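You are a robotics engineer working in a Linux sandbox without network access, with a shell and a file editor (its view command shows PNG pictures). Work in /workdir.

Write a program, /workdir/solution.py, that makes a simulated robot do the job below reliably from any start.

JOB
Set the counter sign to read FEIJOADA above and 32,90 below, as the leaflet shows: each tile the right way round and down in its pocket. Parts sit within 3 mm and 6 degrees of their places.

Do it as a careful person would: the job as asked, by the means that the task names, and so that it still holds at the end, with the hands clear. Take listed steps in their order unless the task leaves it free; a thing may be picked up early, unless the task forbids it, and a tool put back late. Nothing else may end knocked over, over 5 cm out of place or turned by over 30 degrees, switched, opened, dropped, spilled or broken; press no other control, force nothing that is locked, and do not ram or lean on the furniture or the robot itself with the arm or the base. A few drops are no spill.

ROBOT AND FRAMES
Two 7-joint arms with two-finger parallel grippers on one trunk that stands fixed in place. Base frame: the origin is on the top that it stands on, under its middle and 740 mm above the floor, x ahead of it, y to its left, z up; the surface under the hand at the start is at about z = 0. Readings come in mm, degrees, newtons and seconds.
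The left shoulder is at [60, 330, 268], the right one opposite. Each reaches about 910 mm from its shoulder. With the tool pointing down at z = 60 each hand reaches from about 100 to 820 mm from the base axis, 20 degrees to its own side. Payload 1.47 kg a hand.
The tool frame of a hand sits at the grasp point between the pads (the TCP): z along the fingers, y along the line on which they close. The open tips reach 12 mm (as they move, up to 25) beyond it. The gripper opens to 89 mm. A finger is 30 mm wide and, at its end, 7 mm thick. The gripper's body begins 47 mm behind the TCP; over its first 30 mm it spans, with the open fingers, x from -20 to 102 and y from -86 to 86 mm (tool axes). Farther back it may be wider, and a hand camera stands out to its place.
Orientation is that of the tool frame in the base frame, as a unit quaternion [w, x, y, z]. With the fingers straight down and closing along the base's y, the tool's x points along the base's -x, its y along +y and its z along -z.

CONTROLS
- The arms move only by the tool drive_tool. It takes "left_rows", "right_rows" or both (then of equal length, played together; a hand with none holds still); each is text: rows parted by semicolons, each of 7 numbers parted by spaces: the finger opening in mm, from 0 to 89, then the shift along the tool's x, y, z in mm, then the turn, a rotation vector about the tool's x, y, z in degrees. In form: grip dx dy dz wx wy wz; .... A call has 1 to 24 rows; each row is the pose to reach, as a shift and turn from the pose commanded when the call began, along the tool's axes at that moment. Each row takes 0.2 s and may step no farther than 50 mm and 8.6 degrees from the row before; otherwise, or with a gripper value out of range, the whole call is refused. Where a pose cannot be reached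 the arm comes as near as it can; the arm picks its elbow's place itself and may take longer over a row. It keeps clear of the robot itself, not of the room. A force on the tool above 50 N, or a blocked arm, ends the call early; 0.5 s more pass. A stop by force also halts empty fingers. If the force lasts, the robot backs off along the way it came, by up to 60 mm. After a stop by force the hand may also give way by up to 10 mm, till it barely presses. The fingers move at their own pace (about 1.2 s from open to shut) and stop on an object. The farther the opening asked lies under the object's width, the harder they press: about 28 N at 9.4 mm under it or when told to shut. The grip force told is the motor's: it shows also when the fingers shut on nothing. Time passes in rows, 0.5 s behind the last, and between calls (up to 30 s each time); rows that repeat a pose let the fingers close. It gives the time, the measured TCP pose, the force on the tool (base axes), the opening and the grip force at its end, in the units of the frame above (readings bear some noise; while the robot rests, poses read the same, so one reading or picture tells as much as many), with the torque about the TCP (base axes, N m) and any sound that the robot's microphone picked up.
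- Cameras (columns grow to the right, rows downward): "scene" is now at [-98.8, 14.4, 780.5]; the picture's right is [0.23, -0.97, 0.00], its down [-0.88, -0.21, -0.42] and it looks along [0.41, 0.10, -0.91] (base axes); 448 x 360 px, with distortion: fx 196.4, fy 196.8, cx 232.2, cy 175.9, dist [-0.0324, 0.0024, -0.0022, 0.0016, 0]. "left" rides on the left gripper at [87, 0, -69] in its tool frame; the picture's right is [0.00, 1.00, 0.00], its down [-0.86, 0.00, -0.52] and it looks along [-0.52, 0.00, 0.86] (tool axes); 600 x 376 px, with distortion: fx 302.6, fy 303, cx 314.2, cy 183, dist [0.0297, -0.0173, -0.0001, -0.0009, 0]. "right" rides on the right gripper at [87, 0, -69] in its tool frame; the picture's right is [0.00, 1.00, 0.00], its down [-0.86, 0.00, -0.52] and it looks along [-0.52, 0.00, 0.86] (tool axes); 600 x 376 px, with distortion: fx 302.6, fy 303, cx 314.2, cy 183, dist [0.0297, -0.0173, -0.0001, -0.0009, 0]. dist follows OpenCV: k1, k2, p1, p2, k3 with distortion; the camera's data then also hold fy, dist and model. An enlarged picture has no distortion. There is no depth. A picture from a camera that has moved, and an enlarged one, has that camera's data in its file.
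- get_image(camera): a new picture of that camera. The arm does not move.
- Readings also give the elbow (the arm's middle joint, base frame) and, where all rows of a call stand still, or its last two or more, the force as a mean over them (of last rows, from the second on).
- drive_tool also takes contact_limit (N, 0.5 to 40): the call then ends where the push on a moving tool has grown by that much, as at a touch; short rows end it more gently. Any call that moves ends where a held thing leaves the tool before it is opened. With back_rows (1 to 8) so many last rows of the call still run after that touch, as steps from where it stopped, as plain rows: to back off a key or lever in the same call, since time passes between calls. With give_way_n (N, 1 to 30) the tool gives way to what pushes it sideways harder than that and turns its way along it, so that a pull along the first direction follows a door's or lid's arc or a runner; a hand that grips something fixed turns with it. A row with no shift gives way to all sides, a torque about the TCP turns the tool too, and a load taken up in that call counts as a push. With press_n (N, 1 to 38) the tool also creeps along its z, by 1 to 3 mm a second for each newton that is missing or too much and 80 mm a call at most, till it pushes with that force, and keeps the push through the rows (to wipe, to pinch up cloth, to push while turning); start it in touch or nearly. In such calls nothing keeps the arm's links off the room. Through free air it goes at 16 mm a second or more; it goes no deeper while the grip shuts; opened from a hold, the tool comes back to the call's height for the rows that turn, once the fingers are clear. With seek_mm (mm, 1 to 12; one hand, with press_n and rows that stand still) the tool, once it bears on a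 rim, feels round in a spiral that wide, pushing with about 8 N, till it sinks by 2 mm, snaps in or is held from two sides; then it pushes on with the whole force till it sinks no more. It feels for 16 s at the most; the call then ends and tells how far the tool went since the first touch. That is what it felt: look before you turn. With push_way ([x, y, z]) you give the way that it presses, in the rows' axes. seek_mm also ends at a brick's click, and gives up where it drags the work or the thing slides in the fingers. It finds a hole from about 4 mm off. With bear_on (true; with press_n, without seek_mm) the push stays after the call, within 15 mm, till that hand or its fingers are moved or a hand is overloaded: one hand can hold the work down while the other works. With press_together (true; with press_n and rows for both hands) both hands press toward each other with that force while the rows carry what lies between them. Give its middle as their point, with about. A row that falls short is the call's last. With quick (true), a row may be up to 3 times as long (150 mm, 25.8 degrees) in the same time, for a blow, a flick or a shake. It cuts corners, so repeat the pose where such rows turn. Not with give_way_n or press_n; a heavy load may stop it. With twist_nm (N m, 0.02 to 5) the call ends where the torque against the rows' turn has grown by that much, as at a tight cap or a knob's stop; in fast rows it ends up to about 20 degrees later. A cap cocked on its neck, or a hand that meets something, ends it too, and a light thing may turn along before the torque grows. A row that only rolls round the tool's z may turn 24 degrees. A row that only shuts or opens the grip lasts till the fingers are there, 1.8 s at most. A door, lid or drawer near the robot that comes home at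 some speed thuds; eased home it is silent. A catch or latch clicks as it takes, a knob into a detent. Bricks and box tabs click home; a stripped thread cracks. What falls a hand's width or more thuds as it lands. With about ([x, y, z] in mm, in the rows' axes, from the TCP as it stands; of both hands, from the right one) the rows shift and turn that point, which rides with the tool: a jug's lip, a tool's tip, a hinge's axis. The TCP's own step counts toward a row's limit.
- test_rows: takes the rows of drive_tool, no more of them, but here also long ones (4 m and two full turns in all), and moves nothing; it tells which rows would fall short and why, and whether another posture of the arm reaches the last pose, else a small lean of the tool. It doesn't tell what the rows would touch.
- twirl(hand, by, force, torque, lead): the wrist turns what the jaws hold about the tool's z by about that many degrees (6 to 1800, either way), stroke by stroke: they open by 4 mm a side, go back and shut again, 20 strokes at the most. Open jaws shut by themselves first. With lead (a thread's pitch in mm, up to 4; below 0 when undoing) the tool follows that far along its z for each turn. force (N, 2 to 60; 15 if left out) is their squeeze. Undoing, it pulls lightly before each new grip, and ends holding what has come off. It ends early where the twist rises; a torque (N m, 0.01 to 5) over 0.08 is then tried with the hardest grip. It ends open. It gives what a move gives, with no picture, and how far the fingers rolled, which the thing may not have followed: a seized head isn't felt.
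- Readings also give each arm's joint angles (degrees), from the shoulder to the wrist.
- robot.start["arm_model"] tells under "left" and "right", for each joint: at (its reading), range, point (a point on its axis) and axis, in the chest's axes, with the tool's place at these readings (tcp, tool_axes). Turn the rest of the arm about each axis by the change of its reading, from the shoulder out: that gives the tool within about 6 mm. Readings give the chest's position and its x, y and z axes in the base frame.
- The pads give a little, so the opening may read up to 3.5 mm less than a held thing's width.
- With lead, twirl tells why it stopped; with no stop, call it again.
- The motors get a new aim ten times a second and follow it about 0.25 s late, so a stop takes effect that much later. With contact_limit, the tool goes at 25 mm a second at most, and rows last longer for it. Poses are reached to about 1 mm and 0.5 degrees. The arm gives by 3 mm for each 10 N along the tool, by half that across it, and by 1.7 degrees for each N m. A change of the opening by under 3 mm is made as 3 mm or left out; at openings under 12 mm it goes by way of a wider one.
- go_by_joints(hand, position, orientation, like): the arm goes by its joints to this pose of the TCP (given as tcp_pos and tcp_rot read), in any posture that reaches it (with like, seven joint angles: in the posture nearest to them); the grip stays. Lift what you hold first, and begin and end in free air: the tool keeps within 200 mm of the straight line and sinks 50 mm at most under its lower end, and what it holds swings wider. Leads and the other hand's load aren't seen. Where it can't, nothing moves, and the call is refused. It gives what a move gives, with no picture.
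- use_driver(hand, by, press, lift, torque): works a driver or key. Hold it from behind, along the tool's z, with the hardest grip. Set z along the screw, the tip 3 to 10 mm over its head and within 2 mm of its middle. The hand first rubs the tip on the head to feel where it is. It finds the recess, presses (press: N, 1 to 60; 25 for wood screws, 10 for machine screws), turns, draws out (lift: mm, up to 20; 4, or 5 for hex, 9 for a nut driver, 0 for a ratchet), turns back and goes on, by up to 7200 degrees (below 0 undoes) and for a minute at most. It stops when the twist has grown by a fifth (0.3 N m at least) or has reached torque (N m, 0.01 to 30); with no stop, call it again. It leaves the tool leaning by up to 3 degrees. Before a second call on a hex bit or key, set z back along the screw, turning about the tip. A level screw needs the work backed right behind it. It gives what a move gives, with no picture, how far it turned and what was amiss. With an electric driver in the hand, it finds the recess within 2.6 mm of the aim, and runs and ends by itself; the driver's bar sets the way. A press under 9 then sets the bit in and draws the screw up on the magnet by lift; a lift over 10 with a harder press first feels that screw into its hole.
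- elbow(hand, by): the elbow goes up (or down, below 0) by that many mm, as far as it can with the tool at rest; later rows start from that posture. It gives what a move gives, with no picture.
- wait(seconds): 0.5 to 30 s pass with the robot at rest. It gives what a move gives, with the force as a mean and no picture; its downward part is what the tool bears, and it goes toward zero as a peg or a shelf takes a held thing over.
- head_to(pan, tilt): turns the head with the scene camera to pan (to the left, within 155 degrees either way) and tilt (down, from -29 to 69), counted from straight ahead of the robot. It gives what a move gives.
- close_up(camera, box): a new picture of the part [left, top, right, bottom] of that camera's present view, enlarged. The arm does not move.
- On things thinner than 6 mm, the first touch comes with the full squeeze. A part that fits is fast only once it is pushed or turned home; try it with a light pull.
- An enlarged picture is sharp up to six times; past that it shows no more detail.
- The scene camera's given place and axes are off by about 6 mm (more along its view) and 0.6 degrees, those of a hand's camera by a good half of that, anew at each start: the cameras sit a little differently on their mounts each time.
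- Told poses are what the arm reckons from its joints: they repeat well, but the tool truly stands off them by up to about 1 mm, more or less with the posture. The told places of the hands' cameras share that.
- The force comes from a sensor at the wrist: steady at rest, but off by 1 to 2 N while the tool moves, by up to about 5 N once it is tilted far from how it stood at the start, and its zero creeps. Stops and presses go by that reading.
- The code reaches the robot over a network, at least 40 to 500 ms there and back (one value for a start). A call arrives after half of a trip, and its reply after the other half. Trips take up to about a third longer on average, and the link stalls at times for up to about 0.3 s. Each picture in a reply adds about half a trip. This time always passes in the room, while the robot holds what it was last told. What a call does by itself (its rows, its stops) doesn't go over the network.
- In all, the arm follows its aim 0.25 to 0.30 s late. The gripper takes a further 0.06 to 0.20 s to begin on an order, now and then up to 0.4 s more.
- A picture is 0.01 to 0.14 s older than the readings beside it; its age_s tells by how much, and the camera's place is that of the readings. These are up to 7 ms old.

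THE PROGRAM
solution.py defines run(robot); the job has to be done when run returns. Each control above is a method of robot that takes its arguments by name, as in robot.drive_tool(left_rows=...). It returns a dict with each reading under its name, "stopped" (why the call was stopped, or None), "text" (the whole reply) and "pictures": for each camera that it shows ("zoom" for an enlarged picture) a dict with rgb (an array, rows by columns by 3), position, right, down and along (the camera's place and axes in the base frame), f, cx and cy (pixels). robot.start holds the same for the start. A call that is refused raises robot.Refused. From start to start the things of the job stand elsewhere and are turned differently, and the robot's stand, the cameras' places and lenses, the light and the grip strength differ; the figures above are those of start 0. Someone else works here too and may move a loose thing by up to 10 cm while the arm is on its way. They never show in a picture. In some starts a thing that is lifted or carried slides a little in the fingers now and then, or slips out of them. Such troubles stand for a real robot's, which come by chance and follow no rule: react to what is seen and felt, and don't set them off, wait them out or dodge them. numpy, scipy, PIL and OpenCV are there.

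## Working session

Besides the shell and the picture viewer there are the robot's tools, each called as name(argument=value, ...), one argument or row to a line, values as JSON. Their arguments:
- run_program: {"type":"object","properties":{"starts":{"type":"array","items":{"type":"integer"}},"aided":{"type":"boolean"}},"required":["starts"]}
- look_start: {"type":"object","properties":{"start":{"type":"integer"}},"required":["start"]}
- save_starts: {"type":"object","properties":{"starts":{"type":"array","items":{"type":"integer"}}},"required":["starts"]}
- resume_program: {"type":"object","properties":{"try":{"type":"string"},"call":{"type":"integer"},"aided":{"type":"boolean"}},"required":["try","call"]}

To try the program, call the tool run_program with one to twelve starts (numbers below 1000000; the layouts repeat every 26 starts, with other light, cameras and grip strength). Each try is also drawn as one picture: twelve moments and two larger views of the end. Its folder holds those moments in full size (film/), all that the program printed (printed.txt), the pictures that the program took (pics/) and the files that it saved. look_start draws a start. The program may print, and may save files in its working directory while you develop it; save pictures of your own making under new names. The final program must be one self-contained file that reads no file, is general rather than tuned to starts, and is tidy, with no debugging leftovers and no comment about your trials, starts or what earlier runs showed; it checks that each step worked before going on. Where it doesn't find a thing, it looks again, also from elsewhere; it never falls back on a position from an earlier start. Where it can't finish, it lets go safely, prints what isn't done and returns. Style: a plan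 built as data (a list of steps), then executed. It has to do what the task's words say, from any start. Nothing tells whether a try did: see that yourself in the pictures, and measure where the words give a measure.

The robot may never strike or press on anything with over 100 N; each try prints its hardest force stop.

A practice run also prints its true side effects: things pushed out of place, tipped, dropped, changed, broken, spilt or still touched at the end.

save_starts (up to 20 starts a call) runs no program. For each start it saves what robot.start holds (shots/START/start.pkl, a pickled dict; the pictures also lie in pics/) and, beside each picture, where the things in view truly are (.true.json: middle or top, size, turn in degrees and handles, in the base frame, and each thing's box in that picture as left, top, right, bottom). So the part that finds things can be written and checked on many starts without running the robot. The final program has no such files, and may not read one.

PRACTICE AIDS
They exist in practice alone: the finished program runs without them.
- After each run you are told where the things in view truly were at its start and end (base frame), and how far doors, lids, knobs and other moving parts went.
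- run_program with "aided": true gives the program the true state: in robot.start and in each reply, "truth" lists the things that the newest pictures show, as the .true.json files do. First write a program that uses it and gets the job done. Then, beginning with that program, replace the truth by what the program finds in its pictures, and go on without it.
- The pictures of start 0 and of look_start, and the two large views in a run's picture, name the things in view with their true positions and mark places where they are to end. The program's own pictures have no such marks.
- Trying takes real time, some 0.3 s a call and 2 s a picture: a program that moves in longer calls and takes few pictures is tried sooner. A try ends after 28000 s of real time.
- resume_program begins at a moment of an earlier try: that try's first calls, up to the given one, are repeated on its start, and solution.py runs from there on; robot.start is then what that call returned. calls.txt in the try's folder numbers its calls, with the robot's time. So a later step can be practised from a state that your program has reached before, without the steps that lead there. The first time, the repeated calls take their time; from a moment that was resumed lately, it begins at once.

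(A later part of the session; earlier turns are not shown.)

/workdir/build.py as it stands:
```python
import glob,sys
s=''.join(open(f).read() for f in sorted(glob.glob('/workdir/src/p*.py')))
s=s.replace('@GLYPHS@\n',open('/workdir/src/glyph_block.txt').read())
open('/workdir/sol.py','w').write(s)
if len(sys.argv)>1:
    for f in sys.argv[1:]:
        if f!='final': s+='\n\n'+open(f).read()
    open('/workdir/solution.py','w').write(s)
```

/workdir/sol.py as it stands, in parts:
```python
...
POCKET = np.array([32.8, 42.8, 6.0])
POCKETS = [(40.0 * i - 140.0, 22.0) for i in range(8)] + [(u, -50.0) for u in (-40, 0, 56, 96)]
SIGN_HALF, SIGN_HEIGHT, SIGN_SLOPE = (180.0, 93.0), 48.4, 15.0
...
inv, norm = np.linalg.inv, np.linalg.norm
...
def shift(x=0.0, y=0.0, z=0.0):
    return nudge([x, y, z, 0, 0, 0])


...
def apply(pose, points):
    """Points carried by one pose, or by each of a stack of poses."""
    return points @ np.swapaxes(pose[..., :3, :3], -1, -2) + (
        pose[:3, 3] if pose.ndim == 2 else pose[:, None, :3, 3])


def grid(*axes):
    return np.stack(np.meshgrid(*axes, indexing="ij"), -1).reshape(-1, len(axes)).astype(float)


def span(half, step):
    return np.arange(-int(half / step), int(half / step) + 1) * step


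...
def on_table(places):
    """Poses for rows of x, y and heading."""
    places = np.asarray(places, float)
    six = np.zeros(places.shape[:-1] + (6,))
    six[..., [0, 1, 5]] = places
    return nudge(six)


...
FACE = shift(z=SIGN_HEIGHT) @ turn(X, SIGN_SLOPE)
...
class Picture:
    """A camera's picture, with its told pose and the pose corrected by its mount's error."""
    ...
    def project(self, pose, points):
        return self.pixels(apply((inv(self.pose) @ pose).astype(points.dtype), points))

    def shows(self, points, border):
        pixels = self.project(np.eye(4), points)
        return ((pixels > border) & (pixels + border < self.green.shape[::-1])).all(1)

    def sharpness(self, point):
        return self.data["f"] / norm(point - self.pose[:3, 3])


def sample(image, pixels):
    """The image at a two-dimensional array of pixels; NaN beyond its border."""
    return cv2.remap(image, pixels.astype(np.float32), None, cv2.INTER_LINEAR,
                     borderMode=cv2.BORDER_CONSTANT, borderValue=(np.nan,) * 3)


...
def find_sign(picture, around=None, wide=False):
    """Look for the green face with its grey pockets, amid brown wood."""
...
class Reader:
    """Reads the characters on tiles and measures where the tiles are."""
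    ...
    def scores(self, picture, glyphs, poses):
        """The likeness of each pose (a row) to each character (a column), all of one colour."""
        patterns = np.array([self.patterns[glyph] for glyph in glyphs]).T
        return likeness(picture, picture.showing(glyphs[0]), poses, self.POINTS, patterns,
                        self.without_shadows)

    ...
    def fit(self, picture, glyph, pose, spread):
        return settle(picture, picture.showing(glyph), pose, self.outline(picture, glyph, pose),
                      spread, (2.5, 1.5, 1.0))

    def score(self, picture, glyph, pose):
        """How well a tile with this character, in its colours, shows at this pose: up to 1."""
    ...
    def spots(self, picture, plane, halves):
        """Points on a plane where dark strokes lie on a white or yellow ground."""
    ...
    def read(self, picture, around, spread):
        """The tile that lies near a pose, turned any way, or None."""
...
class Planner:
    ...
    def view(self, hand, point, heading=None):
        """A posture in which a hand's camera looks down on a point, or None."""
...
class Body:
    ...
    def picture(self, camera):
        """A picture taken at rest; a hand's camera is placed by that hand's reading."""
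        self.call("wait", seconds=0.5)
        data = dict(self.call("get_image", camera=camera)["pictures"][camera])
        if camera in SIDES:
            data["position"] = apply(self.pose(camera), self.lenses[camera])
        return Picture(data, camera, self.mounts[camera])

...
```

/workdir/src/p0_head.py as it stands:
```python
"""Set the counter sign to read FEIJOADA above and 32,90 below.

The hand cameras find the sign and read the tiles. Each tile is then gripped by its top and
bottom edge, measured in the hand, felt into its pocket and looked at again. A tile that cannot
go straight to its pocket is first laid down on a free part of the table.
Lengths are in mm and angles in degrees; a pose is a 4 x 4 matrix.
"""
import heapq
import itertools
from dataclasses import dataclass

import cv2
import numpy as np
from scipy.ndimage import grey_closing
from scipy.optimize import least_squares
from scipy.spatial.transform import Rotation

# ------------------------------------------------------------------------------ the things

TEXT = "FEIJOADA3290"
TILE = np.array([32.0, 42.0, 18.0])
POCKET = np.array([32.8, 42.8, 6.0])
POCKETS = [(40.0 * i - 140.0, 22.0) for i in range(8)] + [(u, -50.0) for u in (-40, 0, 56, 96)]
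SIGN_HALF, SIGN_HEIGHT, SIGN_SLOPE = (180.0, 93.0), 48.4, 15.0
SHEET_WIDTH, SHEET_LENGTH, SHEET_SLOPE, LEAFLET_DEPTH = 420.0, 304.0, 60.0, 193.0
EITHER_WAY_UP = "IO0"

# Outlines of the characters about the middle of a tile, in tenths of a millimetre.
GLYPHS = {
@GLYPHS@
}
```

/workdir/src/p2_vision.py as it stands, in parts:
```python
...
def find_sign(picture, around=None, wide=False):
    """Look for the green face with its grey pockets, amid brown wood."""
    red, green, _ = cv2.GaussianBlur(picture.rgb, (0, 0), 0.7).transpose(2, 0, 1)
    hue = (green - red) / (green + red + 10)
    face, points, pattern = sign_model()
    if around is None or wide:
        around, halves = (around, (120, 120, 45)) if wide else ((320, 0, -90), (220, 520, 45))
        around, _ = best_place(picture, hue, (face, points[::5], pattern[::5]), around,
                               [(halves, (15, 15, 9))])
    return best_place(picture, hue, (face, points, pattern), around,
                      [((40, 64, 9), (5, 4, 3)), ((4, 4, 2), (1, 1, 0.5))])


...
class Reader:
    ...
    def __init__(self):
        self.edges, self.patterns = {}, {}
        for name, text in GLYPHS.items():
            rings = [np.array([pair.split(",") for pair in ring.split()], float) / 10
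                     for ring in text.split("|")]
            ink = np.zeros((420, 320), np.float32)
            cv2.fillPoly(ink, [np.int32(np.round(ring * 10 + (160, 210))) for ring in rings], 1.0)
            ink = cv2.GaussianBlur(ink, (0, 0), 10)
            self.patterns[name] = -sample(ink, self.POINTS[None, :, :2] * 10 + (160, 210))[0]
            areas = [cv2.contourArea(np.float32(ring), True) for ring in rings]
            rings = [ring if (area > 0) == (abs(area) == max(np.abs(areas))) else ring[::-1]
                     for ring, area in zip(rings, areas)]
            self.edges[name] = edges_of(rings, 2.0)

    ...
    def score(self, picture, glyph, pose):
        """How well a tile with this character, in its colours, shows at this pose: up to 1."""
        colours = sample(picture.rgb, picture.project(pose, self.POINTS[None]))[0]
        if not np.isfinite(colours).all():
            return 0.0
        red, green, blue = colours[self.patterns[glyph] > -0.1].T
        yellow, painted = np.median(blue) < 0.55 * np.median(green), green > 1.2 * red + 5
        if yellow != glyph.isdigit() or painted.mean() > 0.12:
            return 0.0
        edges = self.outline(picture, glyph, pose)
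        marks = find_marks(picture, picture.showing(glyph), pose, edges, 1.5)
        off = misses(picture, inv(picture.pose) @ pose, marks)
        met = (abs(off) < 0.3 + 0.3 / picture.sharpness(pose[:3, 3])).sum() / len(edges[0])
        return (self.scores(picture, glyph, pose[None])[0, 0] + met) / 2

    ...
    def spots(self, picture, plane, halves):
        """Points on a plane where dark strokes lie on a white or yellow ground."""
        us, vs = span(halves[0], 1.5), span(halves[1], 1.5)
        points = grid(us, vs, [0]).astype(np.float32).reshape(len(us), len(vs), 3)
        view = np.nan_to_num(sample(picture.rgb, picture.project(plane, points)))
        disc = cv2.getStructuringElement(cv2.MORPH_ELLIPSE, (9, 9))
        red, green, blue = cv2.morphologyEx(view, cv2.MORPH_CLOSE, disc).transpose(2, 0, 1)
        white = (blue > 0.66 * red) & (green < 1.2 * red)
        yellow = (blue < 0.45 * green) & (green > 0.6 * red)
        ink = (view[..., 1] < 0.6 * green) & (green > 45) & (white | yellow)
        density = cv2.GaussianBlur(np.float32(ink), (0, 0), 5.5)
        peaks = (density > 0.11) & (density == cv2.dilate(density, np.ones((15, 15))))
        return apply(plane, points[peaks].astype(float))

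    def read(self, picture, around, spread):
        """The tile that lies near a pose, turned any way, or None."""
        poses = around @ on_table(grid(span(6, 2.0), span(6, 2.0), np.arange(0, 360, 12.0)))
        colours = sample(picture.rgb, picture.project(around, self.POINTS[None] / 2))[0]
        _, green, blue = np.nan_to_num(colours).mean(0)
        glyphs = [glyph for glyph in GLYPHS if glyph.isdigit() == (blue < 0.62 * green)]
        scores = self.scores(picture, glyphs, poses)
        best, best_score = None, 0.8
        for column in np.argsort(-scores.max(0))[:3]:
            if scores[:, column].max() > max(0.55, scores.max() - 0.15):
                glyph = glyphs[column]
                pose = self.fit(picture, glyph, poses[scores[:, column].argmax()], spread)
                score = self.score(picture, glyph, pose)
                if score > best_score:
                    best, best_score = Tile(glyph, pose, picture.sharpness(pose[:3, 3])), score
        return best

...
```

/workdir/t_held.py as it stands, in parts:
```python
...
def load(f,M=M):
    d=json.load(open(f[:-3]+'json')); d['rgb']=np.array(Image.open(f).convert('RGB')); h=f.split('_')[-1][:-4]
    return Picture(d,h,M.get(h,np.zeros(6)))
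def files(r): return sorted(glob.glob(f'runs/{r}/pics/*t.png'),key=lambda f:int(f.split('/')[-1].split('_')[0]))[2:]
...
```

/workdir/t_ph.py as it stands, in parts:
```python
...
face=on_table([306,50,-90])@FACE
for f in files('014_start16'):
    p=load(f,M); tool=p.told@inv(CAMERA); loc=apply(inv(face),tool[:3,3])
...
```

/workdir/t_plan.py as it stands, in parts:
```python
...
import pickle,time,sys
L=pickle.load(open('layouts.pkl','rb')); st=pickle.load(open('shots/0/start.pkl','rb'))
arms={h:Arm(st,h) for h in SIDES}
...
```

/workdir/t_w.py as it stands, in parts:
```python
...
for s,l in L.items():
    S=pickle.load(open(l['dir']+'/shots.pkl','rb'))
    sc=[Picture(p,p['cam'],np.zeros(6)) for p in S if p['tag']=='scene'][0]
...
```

View /workdir/view/c1.png

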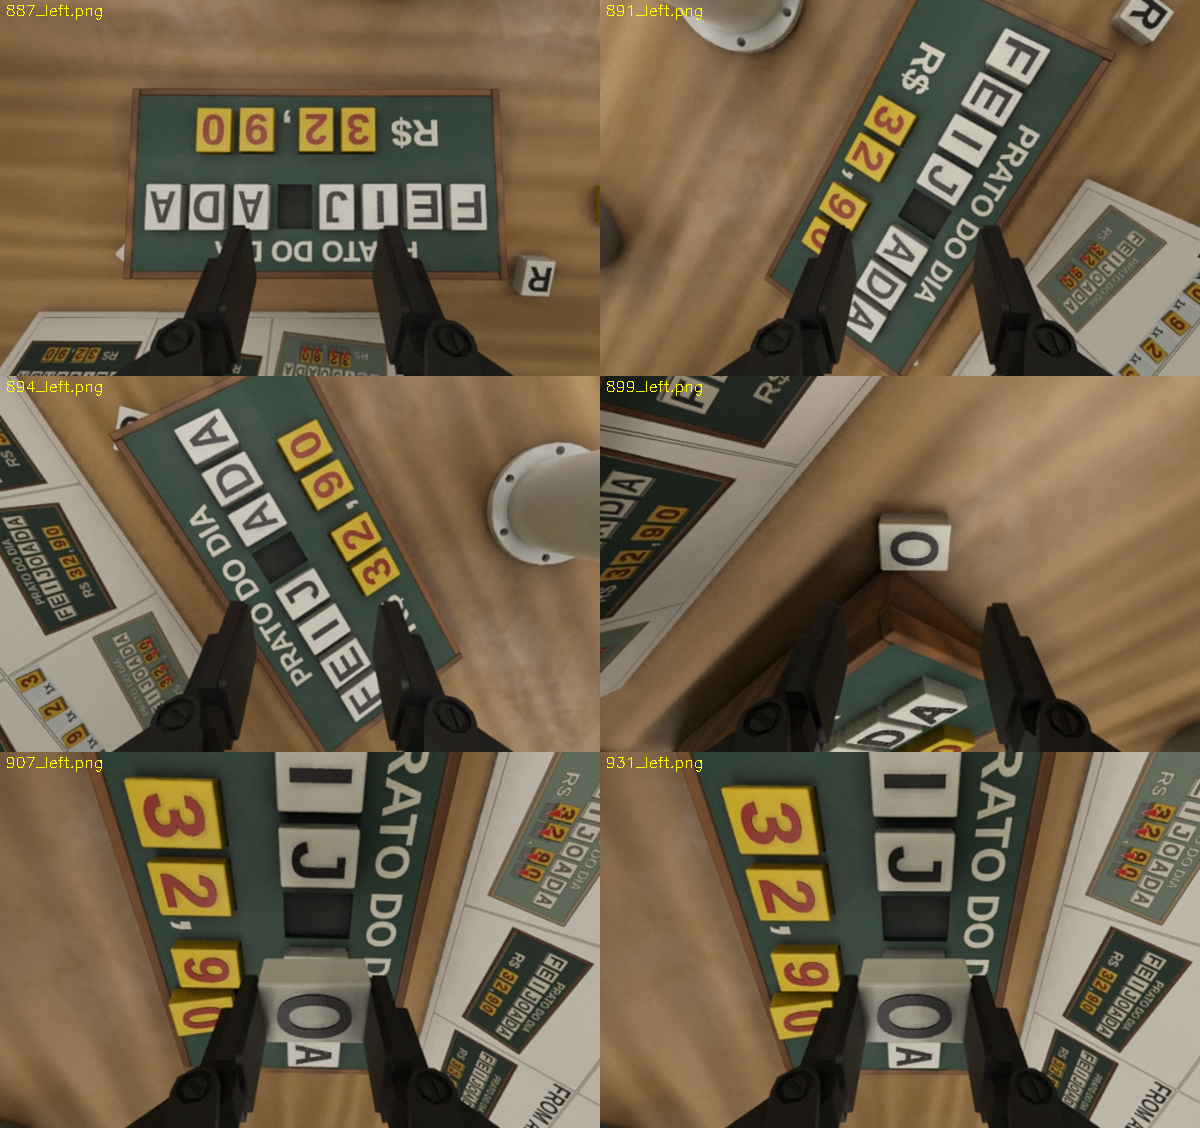

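```bash
cd /workdir && cp -r src src_v1 && cat > ed.py <<'E'
def sub(path, old, new):
    s=open('/workdir/src/'+path).read()
    assert s.count(old)==1,(s.count(old),old)
    open('/workdir/src/'+path,'w').write(s.replace(old,new))
E
cat > t_sign.py <<'E'
from t_held import *
import re,sol
T={'014_start16':None,'015_start0':None,'015_start1':None,'015_start2':None,'015_start5':None}
import pickle; L=pickle.load(open('layouts.pkl','rb'))
def model(grow,rim,out):
    def f():
        points = grid(span(196, 7.0), span(110, 11.0), [0]); u, v = points[:, :2].T
        pattern = np.where((abs(u) < SIGN_HALF[0] - 7) & (abs(v) < SIGN_HALF[1] - 8), 1.0, -1.0)
        keep=np.ones(len(points),bool)
        for pocket in POCKETS:
            pattern[(abs(points[:, :2] - pocket) < POCKET[:2] / 2).all(1)] = 0.0
            if grow: keep&=~(abs(points[:, :2] - pocket) < POCKET[:2] / 2+grow).all(1)
        return FACE, points[keep], pattern[keep]
    return f
for r in T:
    t=open(f'runs/{r}/printed.txt').read(); M={h:np.array(m.split(),float) for h,m in re.findall(r'calibrated (\w+) \[[^\]]*\] \[([^\]]*)\]',t)}
    truth=np.array(L[int(r.split('start')[1])]['sign'],float); truth=np.array(re.findall(r'calibrated \w+ \[([^\]]*)\]',t)[-1].split(),float)
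    print(r,truth)
    F=files(r)
    for f in F[:2]+F[-14:]:
        p=load(f,M); c=(on_table(truth)@FACE)[:3,3]; d=apply(inv(p.pose),c)
        if abs(d[0])<15 and abs(d[1])<15 and d[2]>250:
            out=[]
            for a in ((0,0,0),(8,0,0)):
                sol.sign_model=model(*a); q,s=find_sign(p,truth+[3,4,1]); out.append(f'{(q-truth).round(1)} {s:.2f}')
            print('  ',f.split('/')[-1],*out)
E
python3 t_sign.py
```

```text
014_start16 [305.96  49.98 -89.97]
   017_right.png [0. 0. 0.] 0.88 [-1.  -2.   0.5] 0.90
   021_right.png [-1.  1.  0.] 0.92 [-2.  1.  0.] 0.93
015_start0 [256.23 100.09 -89.88]
   018_right.png [ 0. -1.  0.] 0.88 [-1.  -2.   0.5] 0.90
   022_right.png [-1.   0.  -0.5] 0.94 [-2.   0.  -0.5] 0.94
015_start1 [306.45 249.88 -90.  ]
   017_right.png [-1.  0.  0.] 0.89 [-2. -1. -1.] 0.91
   021_right.png [-1.  -1.  -0.5] 0.93 [-3.  0. -1.] 0.93
   887_left.png [-4.   1.  -0.5] 0.89 [-2.  0. -1.] 0.94
   891_left.png [-5.  1.  0.] 0.82 [-2.  1. -1.] 0.88
   894_left.png [-3.  -1.   0.5] 0.80 [-1.   1.   0.5] 0.86
   948_left.png [-6.  0. -1.] 0.88 [-6.  0. -2.] 0.94
015_start2 [306.61  99.63 -89.85]
   017_right.png [0. 2. 0.] 0.88 [-1.   0.  -0.5] 0.91
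   021_right.png [-1.   2.  -0.5] 0.93 [-2.  0.  0.] 0.93
   531_left.png [-4.   1.  -0.5] 0.89 [-3.  1. -1.] 0.93
   555_left.png [-4.   1.  -0.5] 0.88 [-3.  0. -1.] 0.93
015_start5 [256.31 300.34 -90.13]
   017_right.png [-1.  1.  0.] 0.88 [-2.   0.  -0.5] 0.91
   021_right.png [-2.   0.  -0.5] 0.93 [-3.  2. -1.] 0.95
   1057_right.png [-3.  0. -1.] 0.88 [-2.   0.  -0.5] 0.91
```

```bash
cd /workdir && cat > t_col2.py <<'E'
from sol import *
import pickle,sys
np.set_printoptions(precision=2,suppress=True,linewidth=200)
L=pickle.load(open('layouts.pkl','rb')); rd=Reader(); R={0:[],1:[],2:[]}
for s in range(26):
    l=L[s]; S=pickle.load(open(l['dir']+'/shots.pkl','rb'))
    for p in [Picture(p,p['cam'],np.zeros(6)) for p in S if p['tag'] in ('front','outer') and p['cam']!='scene']:
        for g,x,y,w in l['tiles']:
            pose=shift(z=18)@on_table([x,y,w])
            if not p.shows(pose[None,:3,3],30)[0]: continue
            poses=pose@on_table(grid(span(8,2.),span(8,2.),[0])); sc=rd.scores(p,g,poses)[:,0]
            if sc.max()<.75: continue
            c=sample(p.rgb,p.project(poses[sc.argmax()],rd.POINTS[None]))[0]
            r,gr,b=np.nanmedian(c[rd.patterns[g]>-.1],0); ink=np.nanmedian(c[rd.patterns[g]<-.8],0)
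            R[int(g.isdigit())].append([b/gr,gr/r,b/r,gr,ink[1]/gr,max(ink[1]-.8*ink[2],0)/max(gr-.8*b,1)])
            c=sample(p.rgb,p.project(pose@shift(45,0,-18),rd.POINTS[None]/3))[0]; r,gr,b=np.nanmedian(c,0); R[2].append([b/gr,gr/r,b/r,gr,0,0])
for k in R: print(k,len(R[k]));print(np.nanpercentile(R[k],[0,1,5,50,95,99,100],axis=0).T)
E
python3 t_col2.py 2>&1 | grep -v -i warn
```

```text
0 391
[[  0.84   0.86   0.89   0.94   0.98   0.99   1.  ]
 [  0.93   0.93   0.94   0.98   1.02   1.06   1.08]
 [  0.78   0.82   0.85   0.92   0.99   1.05   1.07]
 [125.66 149.11 167.49 199.21 232.04 250.4  254.57]
 [  0.18   0.2    0.25   0.39   0.56   0.6    0.65]
 [  0.23   0.24   0.29   0.43   0.57   0.61   0.66]]
1 215
[[  0.18   0.19   0.22   0.37   0.5    0.53   0.57]
 [  0.76   0.78   0.8    0.84   0.89   0.92   0.93]
 [  0.15   0.16   0.19   0.31   0.44   0.47   0.52]
 [ 94.38 107.04 128.52 166.47 202.19 213.66 236.29]
 [  0.28   0.3    0.32   0.49   0.62   0.66   0.66]
 [  0.25   0.29   0.32   0.44   0.56   0.58   0.6 ]]
2 606
[[  0.36   0.58   0.6    0.69   0.79   0.88   0.98]
 [  0.71   0.73   0.74   0.79   0.87   0.99   1.27]
 [  0.27   0.43   0.45   0.55   0.67   0.87   1.09]
 [ 23.96  64.96  79.25 120.48 157.56 176.1  210.77]
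 [  0.     0.     0.     0.     0.     0.     0.  ]
 [  0.     0.     0.     0.     0.     0.     0.  ]]
```

```bash
cd /workdir && (python3 t_vis.py $(seq 0 12) > /tmp/vis_old_a.txt & python3 t_vis.py $(seq 13 25) > /tmp/vis_old_b.txt; wait) ; cat /tmp/vis_old_?.txt | sed 's/sign.*miss/miss/' | cut -c1-200
cat > e1.py <<'E'
from ed import sub
import re,textwrap
S=dict(F=-.15,E=-.2,I=-.1,J=.27,O=.25,A=-.76,D=-.45); S.update({'3':.4,'2':1.1,'9':.47,'0':.36})
G=eval('{'+open('src_v1/glyph_block.txt').read()+'}'); out=''
for g,t in G.items():
    k=2/(1+1.15*S.get(g,0)/120)
    t=re.sub(r'-?\d+',lambda m:str(round(int(m.group())*k)),t)
    lines=textwrap.wrap(t,87,break_on_hyphens=False)
    out+=f'    "{g}": '+'\n         '.join('"'+l+(' "' if i<len(lines)-1 else '",') for i,l in enumerate(lines))+'\n'
open('src/glyph_block.txt','w').write(out)
sub('p0_head.py','in tenths of a millimetre','in twentieths of a millimetre')
sub('p2_vision.py','for pair in ring.split()], float) / 10','for pair in ring.split()], float) / 20')
sub('p2_vision.py','''        colours = sample(picture.rgb, picture.project(pose, self.POINTS[None]))[0]
        if not np.isfinite(colours).all():
            return 0.0
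        red, green, blue = colours[self.patterns[glyph] > -0.1].T
        yellow, painted = np.median(blue) < 0.55 * np.median(green), green > 1.2 * red + 5
        if yellow != glyph.isdigit() or painted.mean() > 0.12:
            return 0.0
''','''        colours = sample(picture.rgb, picture.project(pose, self.POINTS[None]))[0]
        if not np.isfinite(colours).all():
            return 0.0
        red, green, blue = colours[self.patterns[glyph] > -0.1].T
        yellow, painted = np.median(blue) < 0.76 * np.median(green), green > 1.2 * red + 5
        if yellow != glyph.isdigit() or painted.mean() > 0.12:
            return 0.0
''')
sub('p2_vision.py','glyph.isdigit() == (blue < 0.62 * green)]','glyph.isdigit() == (blue < 0.82 * green)]')
sub('p2_vision.py','''        yellow = (blue < 0.45 * green) & (green > 0.6 * red)
        ink = (view[..., 1] < 0.6 * green)''','''        yellow = (blue < 0.58 * green) & (green > 0.6 * red)
        ink = (view[..., 1] < 0.7 * green)''')
sub('p2_vision.py','''    points = grid(span(196, 7.0), span(110, 11.0), [0])
    u, v = points[:, :2].T
    pattern = np.where((abs(u) < SIGN_HALF[0] - 7) & (abs(v) < SIGN_HALF[1] - 8), 1.0, -1.0)
    for pocket in POCKETS:
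        pattern[(abs(points[:, :2] - pocket) < POCKET[:2] / 2).all(1)] = 0.0
    return FACE, points, pattern
''','''    points = grid(span(196, 7.0), span(110, 11.0), [0])
    near = (abs(points[:, None, :2] - POCKETS) < POCKET[:2] / 2 + 8).all(2).any(1)
    green = (abs(points[:, :2]) < np.subtract(SIGN_HALF, 7.5)).all(1)
    return FACE, points[~near] - 2 * Y, np.where(green, 1.0, -1.0)[~near]
''')
sub('p2_vision.py','Look for the green face with its grey pockets, amid brown wood.','Look for the green face amid brown wood.')
E
python3 e1.py && python3 build.py && (python3 t_vis.py $(seq 0 12) > /tmp/vis_a.txt & python3 t_vis.py $(seq 13 25) > /tmp/vis_b.txt; wait) ; cat /tmp/vis_?.txt | cut -c1-220
```

```text
0 miss [] bad [] 10mm 4.6deg 0.81 t 1.1 7.5
1 miss [] bad [] 8mm 5.9deg 0.82 t 1.0 9.6
2 miss [] bad [] 17mm 1.8deg 0.88 t 0.5 5.8
3 miss [('D', 528.0, -252.0), ('P', 250.0, 560.0)] bad [('front', 'I', 'J', [267.0, 179.0], 17, 0.82)] 12mm 4.4deg 0.81 t 0.5 4.7
4 miss [('I', 564.0, 317.0)] bad [('outer', 'O', 'D', [351.0, -470.0], -2, 0.85)] 7mm 5.7deg 0.80 t 1.2 7.4
5 miss [] bad [] 12mm 1.5deg 0.96 t 1.3 9.0
6 miss [] bad [('front', 'I', 'J', [266.0, 99.0], -49, 0.85), ('outer', 'O', 'O', [268.0, -226.0], -7, 0.93)] 11mm 4.9deg 0.82 t 0.9 7.4
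7 miss [] bad [('outer', 'I', '9', [263.0, 163.0], -35, 0.81)] 8mm 3.2deg 0.82 t 0.9 9.2
8 miss [] bad [('outer', 'O', 'O', [300.0, -245.0], -8, 0.81)] 9mm 4.9deg 0.81 t 1.3 5.6
9 miss [] bad [] 17mm 4.9deg 0.82 t 0.9 8.3
10 miss [('2', 315.0, -136.0)] bad [('front', 'I', 'O', [324.0, 99.0], -66, 0.83), ('front', 'I', 'O', [324.0, 143.0], -65, 0.83)] 6mm 4.2deg 0.88 t 0.9 4.0
11 miss [('2', 352.0, -123.0)] bad [('front', 'I', 'E', [317.0, 138.0], -73, 0.86)] 11mm 3.1deg 0.89 t 0.6 7.1
12 miss [] bad [] 13mm 2.3deg 0.89 t 0.9 8.5
13 miss [('O', 367.0, -205.0)] bad [('front', 'O', 'O', [365.0, -204.0], 6, 0.88), ('outer', 'O', 'O', [366.0, -203.0], 7, 0.92)] 7mm 2.9deg 0.83 t 1.1 8.9
14 miss [('E', 98.0, -16.0)] bad [('outer', 'I', '2', [262.0, 164.0], -25, 0.83)] 12mm 4.9deg 0.85 t 0.9 7.9
15 miss [('O', 482.0, -145.0)] bad [('front', 'I', 'J', [318.0, 154.0], 47, 0.84)] 14mm 1.9deg 0.81 t 1.0 9.9
16 miss [] bad [] 8mm 4.9deg 0.80 t 0.8 6.5
17 miss [] bad [] 10mm 4.5deg 0.90 t 0.7 6.4
18 miss [] bad [] 8mm 4.2deg 0.92 t 0.8 5.8
19 miss [] bad [('front', 'I', 'E', [253.0, 177.0], -75, 0.84), ('front', 'I', '2', [320.0, 134.0], -80, 0.83), ('front', 'O', 'O', [423.0, -79.0], -10, 0.8)] 12mm 1.5deg 0.92 t 0.8 8.0
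20 miss [] bad [] 10mm 4.8deg 0.89 t 0.8 4.8
21 miss [] bad [('outer', 'I', 'E', [270.0, 159.0], -45, 0.82)] 7mm 4.1deg 0.91 t 0.6 5.9
22 miss [] bad [] 9mm 4.5deg 0.85 t 0.9 6.8
23 miss [] bad [] 12mm 3.2deg 0.89 t 0.6 9.7
24 miss [] bad [('front', 'I', 'J', [257.0, 174.0], 36, 0.87)] 17mm 6.0deg 0.83 t 1.0 7.7
25 miss [] bad [('outer', 'I', 'E', [219.0, 169.0], -88, 0.89), ('outer', 'I', 'E', [298.0, 169.0], -87, 0.86)] 19mm 2.2deg 0.83 t 0.8 8.1
0 sign [-2.  -3.  -0.5] 0.96 leaf [ 0. -3. -0.] 0.88 miss [] bad [] 10mm 3.6deg 0.83 t 0.8 9.4
1 sign [-5.   1.   0.5] 0.84 leaf [2. 0. 0.] 0.86 miss [] bad [('front', 'O', 'O', [368.0, -16.0], -6, 0.84)] 8mm 3.5deg 0.85 t 0.8 11.0
2 sign [ 4.  13.  -0.5] 0.95 leaf [ 2. -4. -0.] 0.8 miss [] bad [] 17mm 1.4deg 0.88 t 0.6 8.6
3 sign [-7.  -7.  -0.5] 0.96 leaf [ 0.  0. -0.] 0.86 miss [('D', 528.0, -252.0), ('P', 250.0, 560.0)] bad [('front', 'O', 'O', [287.0, -98.0], 7, 0.81)] 12mm 4.4deg 0.81 t 0.7 8.0
4 sign [ 4.   2.  -0.5] 0.97 leaf [ 3. -2. -2.] 0.85 miss [('I', 564.0, 317.0), ('2', 400.0, -320.0)] bad [('outer', 'O', 'D', [351.0, -470.0], -3, 0.85)] 7mm 5.1deg 0.80 t 0.8 10.7
5 sign [ 3.   5.  -0.5] 0.75 leaf [2. 4. 0.] 0.8 miss [] bad [] 12mm 1.5deg 0.95 t 0.7 10.6
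6 sign [-1.  6.  0.] 0.97 leaf [ 0.  4. -1.] 0.87 miss [] bad [('front', 'I', 'J', [266.0, 99.0], -49, 0.85), ('outer', 'O', 'O', [268.0, -226.0], -7, 0.93)] 11mm 4.4deg 0.85 t 0.5 8.7
7 sign [-3.  -1.   0.5] 0.94 leaf [ 0.  6. -0.] 0.88 miss [] bad [('outer', 'I', '9', [263.0, 163.0], -35, 0.81)] 8mm 4.8deg 0.83 t 0.6 10.4
8 sign [-2.   1.   0.5] 0.95 leaf [ 0.  6. -0.] 0.89 miss [] bad [('outer', 'O', 'O', [300.0, -245.0], -8, 0.84)] 9mm 4.7deg 0.82 t 0.6 7.9
9 sign [-6.   6.   0.5] 0.95 leaf [ 0. -1.  0.] 0.87 miss [('0', 380.0, 289.0)] bad [] 17mm 4.7deg 0.82 t 0.7 9.5
10 sign [6.  5.  0.5] 0.97 leaf [ 5.  3. -2.] 0.85 miss [] bad [('front', 'I', 'O', [324.0, 143.0], -65, 0.83), ('outer', 'I', 'J', [329.0, 161.0], 67, 0.82)] 6mm 5.8deg 0.85 t 0.7 10.2
11 sign [ 3.   5.  -0.5] 0.96 leaf [ 1.  2. -2.] 0.86 miss [] bad [('outer', 'I', 'R', [356.0, 190.0], -10, 0.81)] 11mm 3.0deg 0.89 t 0.8 9.6
12 sign [ 2.  14.   0.5] 0.96 leaf [7. 5. 0.] 0.85 miss [('2', 442.0, -213.0)] bad [('front', 'I', 'J', [312.0, 160.0], -65, 0.82)] 13mm 1.5deg 0.88 t 0.4 5.1
13 sign [-5.  3.  0.] 0.96 leaf [ 1.  4. -1.] 0.87 miss [('2', 401.0, -287.0)] bad [('outer', 'O', 'D', [350.0, -445.0], -1, 0.82), ('outer', 'O', 'O', [366.0, -203.0], 7, 0.94)] 7mm 4.4deg 0.88 t 0.7 8.3
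14 sign [-8.  6.  0.] 0.96 leaf [ 3. -1.  2.] 0.85 miss [('E', 98.0, -16.0)] bad [('outer', 'I', '2', [262.0, 164.0], -25, 0.83)] 13mm 4.5deg 0.82 t 0.7 5.0
15 sign [14.  0.  0.] 0.95 leaf [ 3.  4. -1.] 0.87 miss [('O', 482.0, -145.0)] bad [('outer', 'O', 'D', [294.0, -340.0], -1, 0.85)] 14mm 3.3deg 0.80 t 0.7 10.7
16 sign [ 0.   2.  -0.5] 0.96 leaf [ 1.  2. -2.] 0.87 miss [] bad [] 8mm 4.0deg 0.82 t 0.6 7.9
17 sign [ 1.  -3.  -0.5] 0.96 leaf [ 6. -1. -0.] 0.86 miss [] bad [] 10mm 3.9deg 0.92 t 0.6 6.8
18 sign [-1.   2.  -0.5] 0.96 leaf [ 1. -5. -0.] 0.88 miss [] bad [] 8mm 3.7deg 0.95 t 0.4 8.3
19 sign [-1. 12.  1.] 0.97 leaf [5. 8. 1.] 0.86 miss [] bad [('front', 'I', 'E', [253.0, 177.0], -75, 0.84), ('front', 'O', 'O', [423.0, -79.0], -9, 0.83)] 12mm 4.0deg 0.88 t 0.4 7.4
20 sign [ 0. -1. -1.] 0.88 leaf [ 4. -5.  1.] 0.84 miss [] bad [] 10mm 3.1deg 0.90 t 0.5 10.2
21 sign [ 6.  -5.  -0.5] 0.95 leaf [ 4. -3.  2.] 0.85 miss [] bad [('outer', 'I', 'E', [270.0, 159.0], -45, 0.82)] 7mm 3.5deg 0.91 t 0.6 9.6
22 sign [ 3.   0.  -0.5] 0.96 leaf [ 6.  3. -0.] 0.85 miss [('2', 458.0, -93.0)] bad [('front', 'I', 'O', [325.0, 162.0], 88, 0.83), ('outer', 'O', 'D', [346.0, -283.0], -3, 0.88)] 9mm 4.0deg 0.84 t 0.5 8.2
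23 sign [ 2.   5.  -0.5] 0.96 leaf [ 4.  2. -2.] 0.83 miss [] bad [] 12mm 2.1deg 0.89 t 0.5 10.9
24 sign [15.   0.   0.5] 0.96 leaf [ 8.  4. -0.] 0.84 miss [] bad [] 17mm 5.3deg 0.81 t 0.7 9.2
25 sign [ 6.  11.   0.5] 0.93 leaf [13. 20.  0.] 0.71 miss [] bad [('outer', 'I', 'E', [219.0, 169.0], -88, 0.89), ('outer', 'I', 'E', [298.0, 169.0], -87, 0.86)] 19mm 2.0deg 0.83 t 0.6 12.2
```

```bash
cd /workdir && cat > t_m.py <<'E'
from sol import *
import pickle,sys
np.set_printoptions(precision=2,suppress=True,linewidth=200)
L=pickle.load(open('layouts.pkl','rb')); rd=Reader(); ims=[]
for s,g in ((4,'2'),(12,'2'),(13,'2'),(22,'2'),(9,'0'),(15,'O'),(14,'E'),(4,'I')):
    l=L[s]; S=pickle.load(open(l['dir']+'/shots.pkl','rb')); u=[t for t in l['tiles'] if t[0]==g][0]; pose=shift(z=18)@on_table(u[1:])
    for p in [Picture(p,p['cam'],np.zeros(6)) for p in S if p['tag'] in ('front','outer')]:
        if p.shows(pose[None,:3,3],20)[0]:
            sp=rd.spots(p,shift(*pose[:3,3]),(60,60)); 
            poses=pose@on_table(grid(span(12,1.),span(12,1.),[0])); sc=rd.scores(p,g,poses)[:,0]; b=poses[sc.argmax()]
            t=rd.read(p,b,(9,9,0,0,0,30))
            print(s,g,p.data['tag'],round(p.sharpness(pose[:3,3]),2),sc.max().round(2),(sp-b[:3,3])[:,:2].round().tolist(),t and t.glyph, round(rd.score(p,g,rd.fit(p,g,b,(9,9,0,0,0,30))),2))
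            c=p.project(pose,np.zeros((1,3)))[0]; ims.append(cv2.resize(cv2.getRectSubPix(p.rgb,(60,60),tuple(map(float,c))),(180,180),interpolation=cv2.INTER_CUBIC))
ims+=[ims[0]*0]*(-len(ims)%6)
cv2.imwrite('view/c1.png',np.vstack([np.hstack(ims[i:i+6]) for i in range(0,len(ims),6)])[...,::-1].clip(0,255))
E
python3 t_m.py
```

```text
4 2 front 0.62 0.96 [[20.0, -2.0]] 2 0.98
4 2 outer 0.5 0.36 [] None 0.0
12 2 front 0.61 0.96 [[15.0, -4.0], [45.0, 59.0]] 2 0.99
12 2 outer 0.44 0.31 [] None 0.0
13 2 front 0.62 0.93 [[18.0, -3.0]] 2 0.97
13 2 outer 0.48 0.31 [] None 0.0
22 2 front 0.56 0.94 [[-29.0, 59.0], [20.0, -10.0]] 2 0.94
9 0 front 0.61 0.98 [[17.0, 2.0]] 0 1.0
9 0 outer 0.49 0.17 [] None 0.0
15 O front 0.59 0.95 [[1.0, -1.0]] None 0.74
14 E front 0.44 0.22 [] None 0.13
14 E front 0.43 0.72 [[4.0, -6.0]] None 0.61
4 I front 0.62 0.97 [[1.0, 2.0]] None 0.78
4 I outer 0.44 0.96 [[-1.0, -2.0]] I 0.8[ WARN:0@1.327] global loadsave.cpp:1063 imwrite_ Unsupported depth image for selected encoder is fallbacked to CV_8U.
```

View /workdir/view/c1.png

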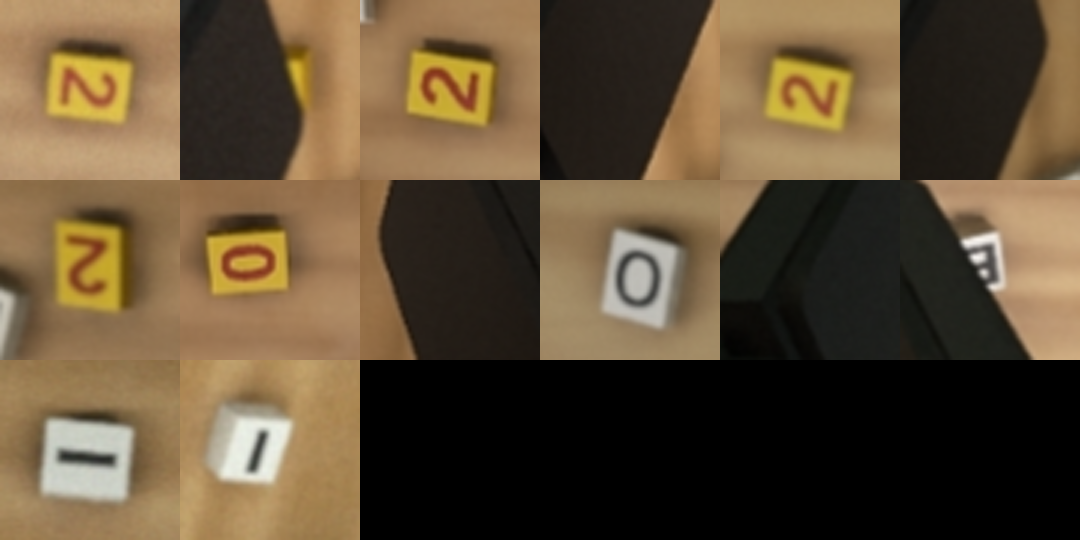

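```bash
cd /workdir && cat > e2.py <<'E'
from ed import sub
sub('p2_vision.py','''        white = (blue > 0.66 * red) & (green < 1.2 * red)
        yellow = (blue < 0.58 * green) & (green > 0.6 * red)
        ink = (view[..., 1] < 0.7 * green) & (green > 45) & (white | yellow)
        density = cv2.GaussianBlur(np.float32(ink), (0, 0), 5.5)
        peaks = (density > 0.11) & (density == cv2.dilate(density, np.ones((15, 15))))
        return apply(plane, points[peaks].astype(float))
''','''        white, spots = (blue > 0.66 * red) & (green < 1.2 * red), []
        for glare in (0, 0.12):
            yellow = (blue < (0.45 + glare) * green) & (green > 0.6 * red)
            ink = (view[..., 1] < (0.6 + glare) * green) & (green > 45) & (white | yellow)
            density = cv2.GaussianBlur(np.float32(ink), (0, 0), 5.5)
            peaks = (density > 0.11) & (density == cv2.dilate(density, np.ones((15, 15))))
            spots += [spot for spot in points[peaks] if all(norm(spot - old) > 4 for old in spots)]
        return apply(plane, np.array(spots, float).reshape(-1, 3))
''')
E
python3 e2.py && python3 build.py && (python3 t_vis.py $(seq 0 12) > /tmp/vis_a.txt & python3 t_vis.py $(seq 13 25) > /tmp/vis_b.txt; wait) ; cat /tmp/vis_?.txt | sed 's/sign.*miss/miss/' | cut -c1-150
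```

```text
0 miss [] bad [] 10mm 3.4deg 0.83 t 0.7 11.0
1 miss [] bad [] 8mm 5.3deg 0.85 t 0.7 13.7
2 miss [] bad [] 17mm 1.4deg 0.88 t 0.6 9.0
3 miss [('D', 528.0, -252.0), ('P', 250.0, 560.0)] bad [('front', 'I', 'J', [267.0, 179.0], 17, 0.82)] 12mm 4.4deg 0.81 t 0.7 9.7
4 miss [('I', 564.0, 317.0)] bad [('outer', 'O', 'D', [351.0, -470.0], -2, 0.84)] 7mm 5.1deg 0.80 t 0.6 8.8
5 miss [] bad [] 12mm 1.5deg 0.95 t 0.7 12.3
6 miss [] bad [('front', 'I', 'J', [266.0, 99.0], -49, 0.85), ('outer', 'O', 'O', [268.0, -226.0], -7, 0.93)] 11mm 4.4deg 0.80 t 0.6 9.0
7 miss [] bad [('outer', 'I', '9', [263.0, 163.0], -35, 0.81)] 8mm 4.8deg 0.83 t 0.4 9.0
8 miss [] bad [('outer', 'O', 'O', [300.0, -245.0], -8, 0.84)] 9mm 4.8deg 0.81 t 0.7 11.3
9 miss [] bad [] 17mm 4.7deg 0.82 t 0.7 10.4
10 miss [] bad [('front', 'I', 'O', [324.0, 99.0], -66, 0.83), ('front', 'I', 'O', [324.0, 143.0], -65, 0.83), ('outer', 'I', 'J', [329.0, 161.0], 67,
11 miss [] bad [('front', 'I', 'E', [317.0, 138.0], -73, 0.86), ('outer', 'I', 'R', [356.0, 190.0], -10, 0.81)] 11mm 3.0deg 0.89 t 0.7 11.5
12 miss [] bad [] 13mm 1.5deg 0.88 t 0.8 10.1
13 miss [] bad [('outer', 'O', 'D', [350.0, -445.0], -1, 0.83), ('outer', 'O', 'O', [366.0, -203.0], 7, 0.94)] 7mm 4.0deg 0.88 t 0.6 10.4
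14 miss [('E', 98.0, -16.0)] bad [('outer', 'I', '2', [262.0, 164.0], -25, 0.83)] 13mm 5.0deg 0.84 t 0.6 11.5
15 miss [('O', 482.0, -145.0)] bad [('front', 'I', 'J', [318.0, 154.0], 47, 0.84), ('outer', 'O', 'D', [294.0, -340.0], -1, 0.85)] 14mm 3.1deg 0.81 t 
16 miss [] bad [] 8mm 4.0deg 0.82 t 0.8 10.3
17 miss [] bad [] 10mm 3.9deg 0.92 t 0.6 11.5
18 miss [] bad [] 8mm 3.7deg 0.95 t 0.5 11.1
19 miss [] bad [('front', 'I', 'E', [253.0, 177.0], -75, 0.84), ('front', 'I', '2', [320.0, 134.0], -80, 0.83), ('front', 'O', 'O', [423.0, -79.0], -9
20 miss [] bad [] 10mm 4.0deg 0.90 t 0.8 9.7
21 miss [] bad [('outer', 'I', 'E', [270.0, 159.0], -45, 0.82)] 7mm 3.6deg 0.91 t 0.6 9.6
22 miss [] bad [('front', 'I', 'O', [325.0, 162.0], 88, 0.83), ('outer', 'O', 'D', [346.0, -283.0], -1, 0.86)] 9mm 4.0deg 0.86 t 0.6 10.0
23 miss [] bad [] 12mm 2.1deg 0.89 t 0.6 12.0
24 miss [] bad [] 17mm 5.3deg 0.81 t 0.7 9.9
25 miss [] bad [('outer', 'I', 'E', [219.0, 169.0], -88, 0.89), ('outer', 'I', 'E', [298.0, 169.0], -87, 0.86)] 19mm 2.0deg 0.83 t 0.6 10.8
```

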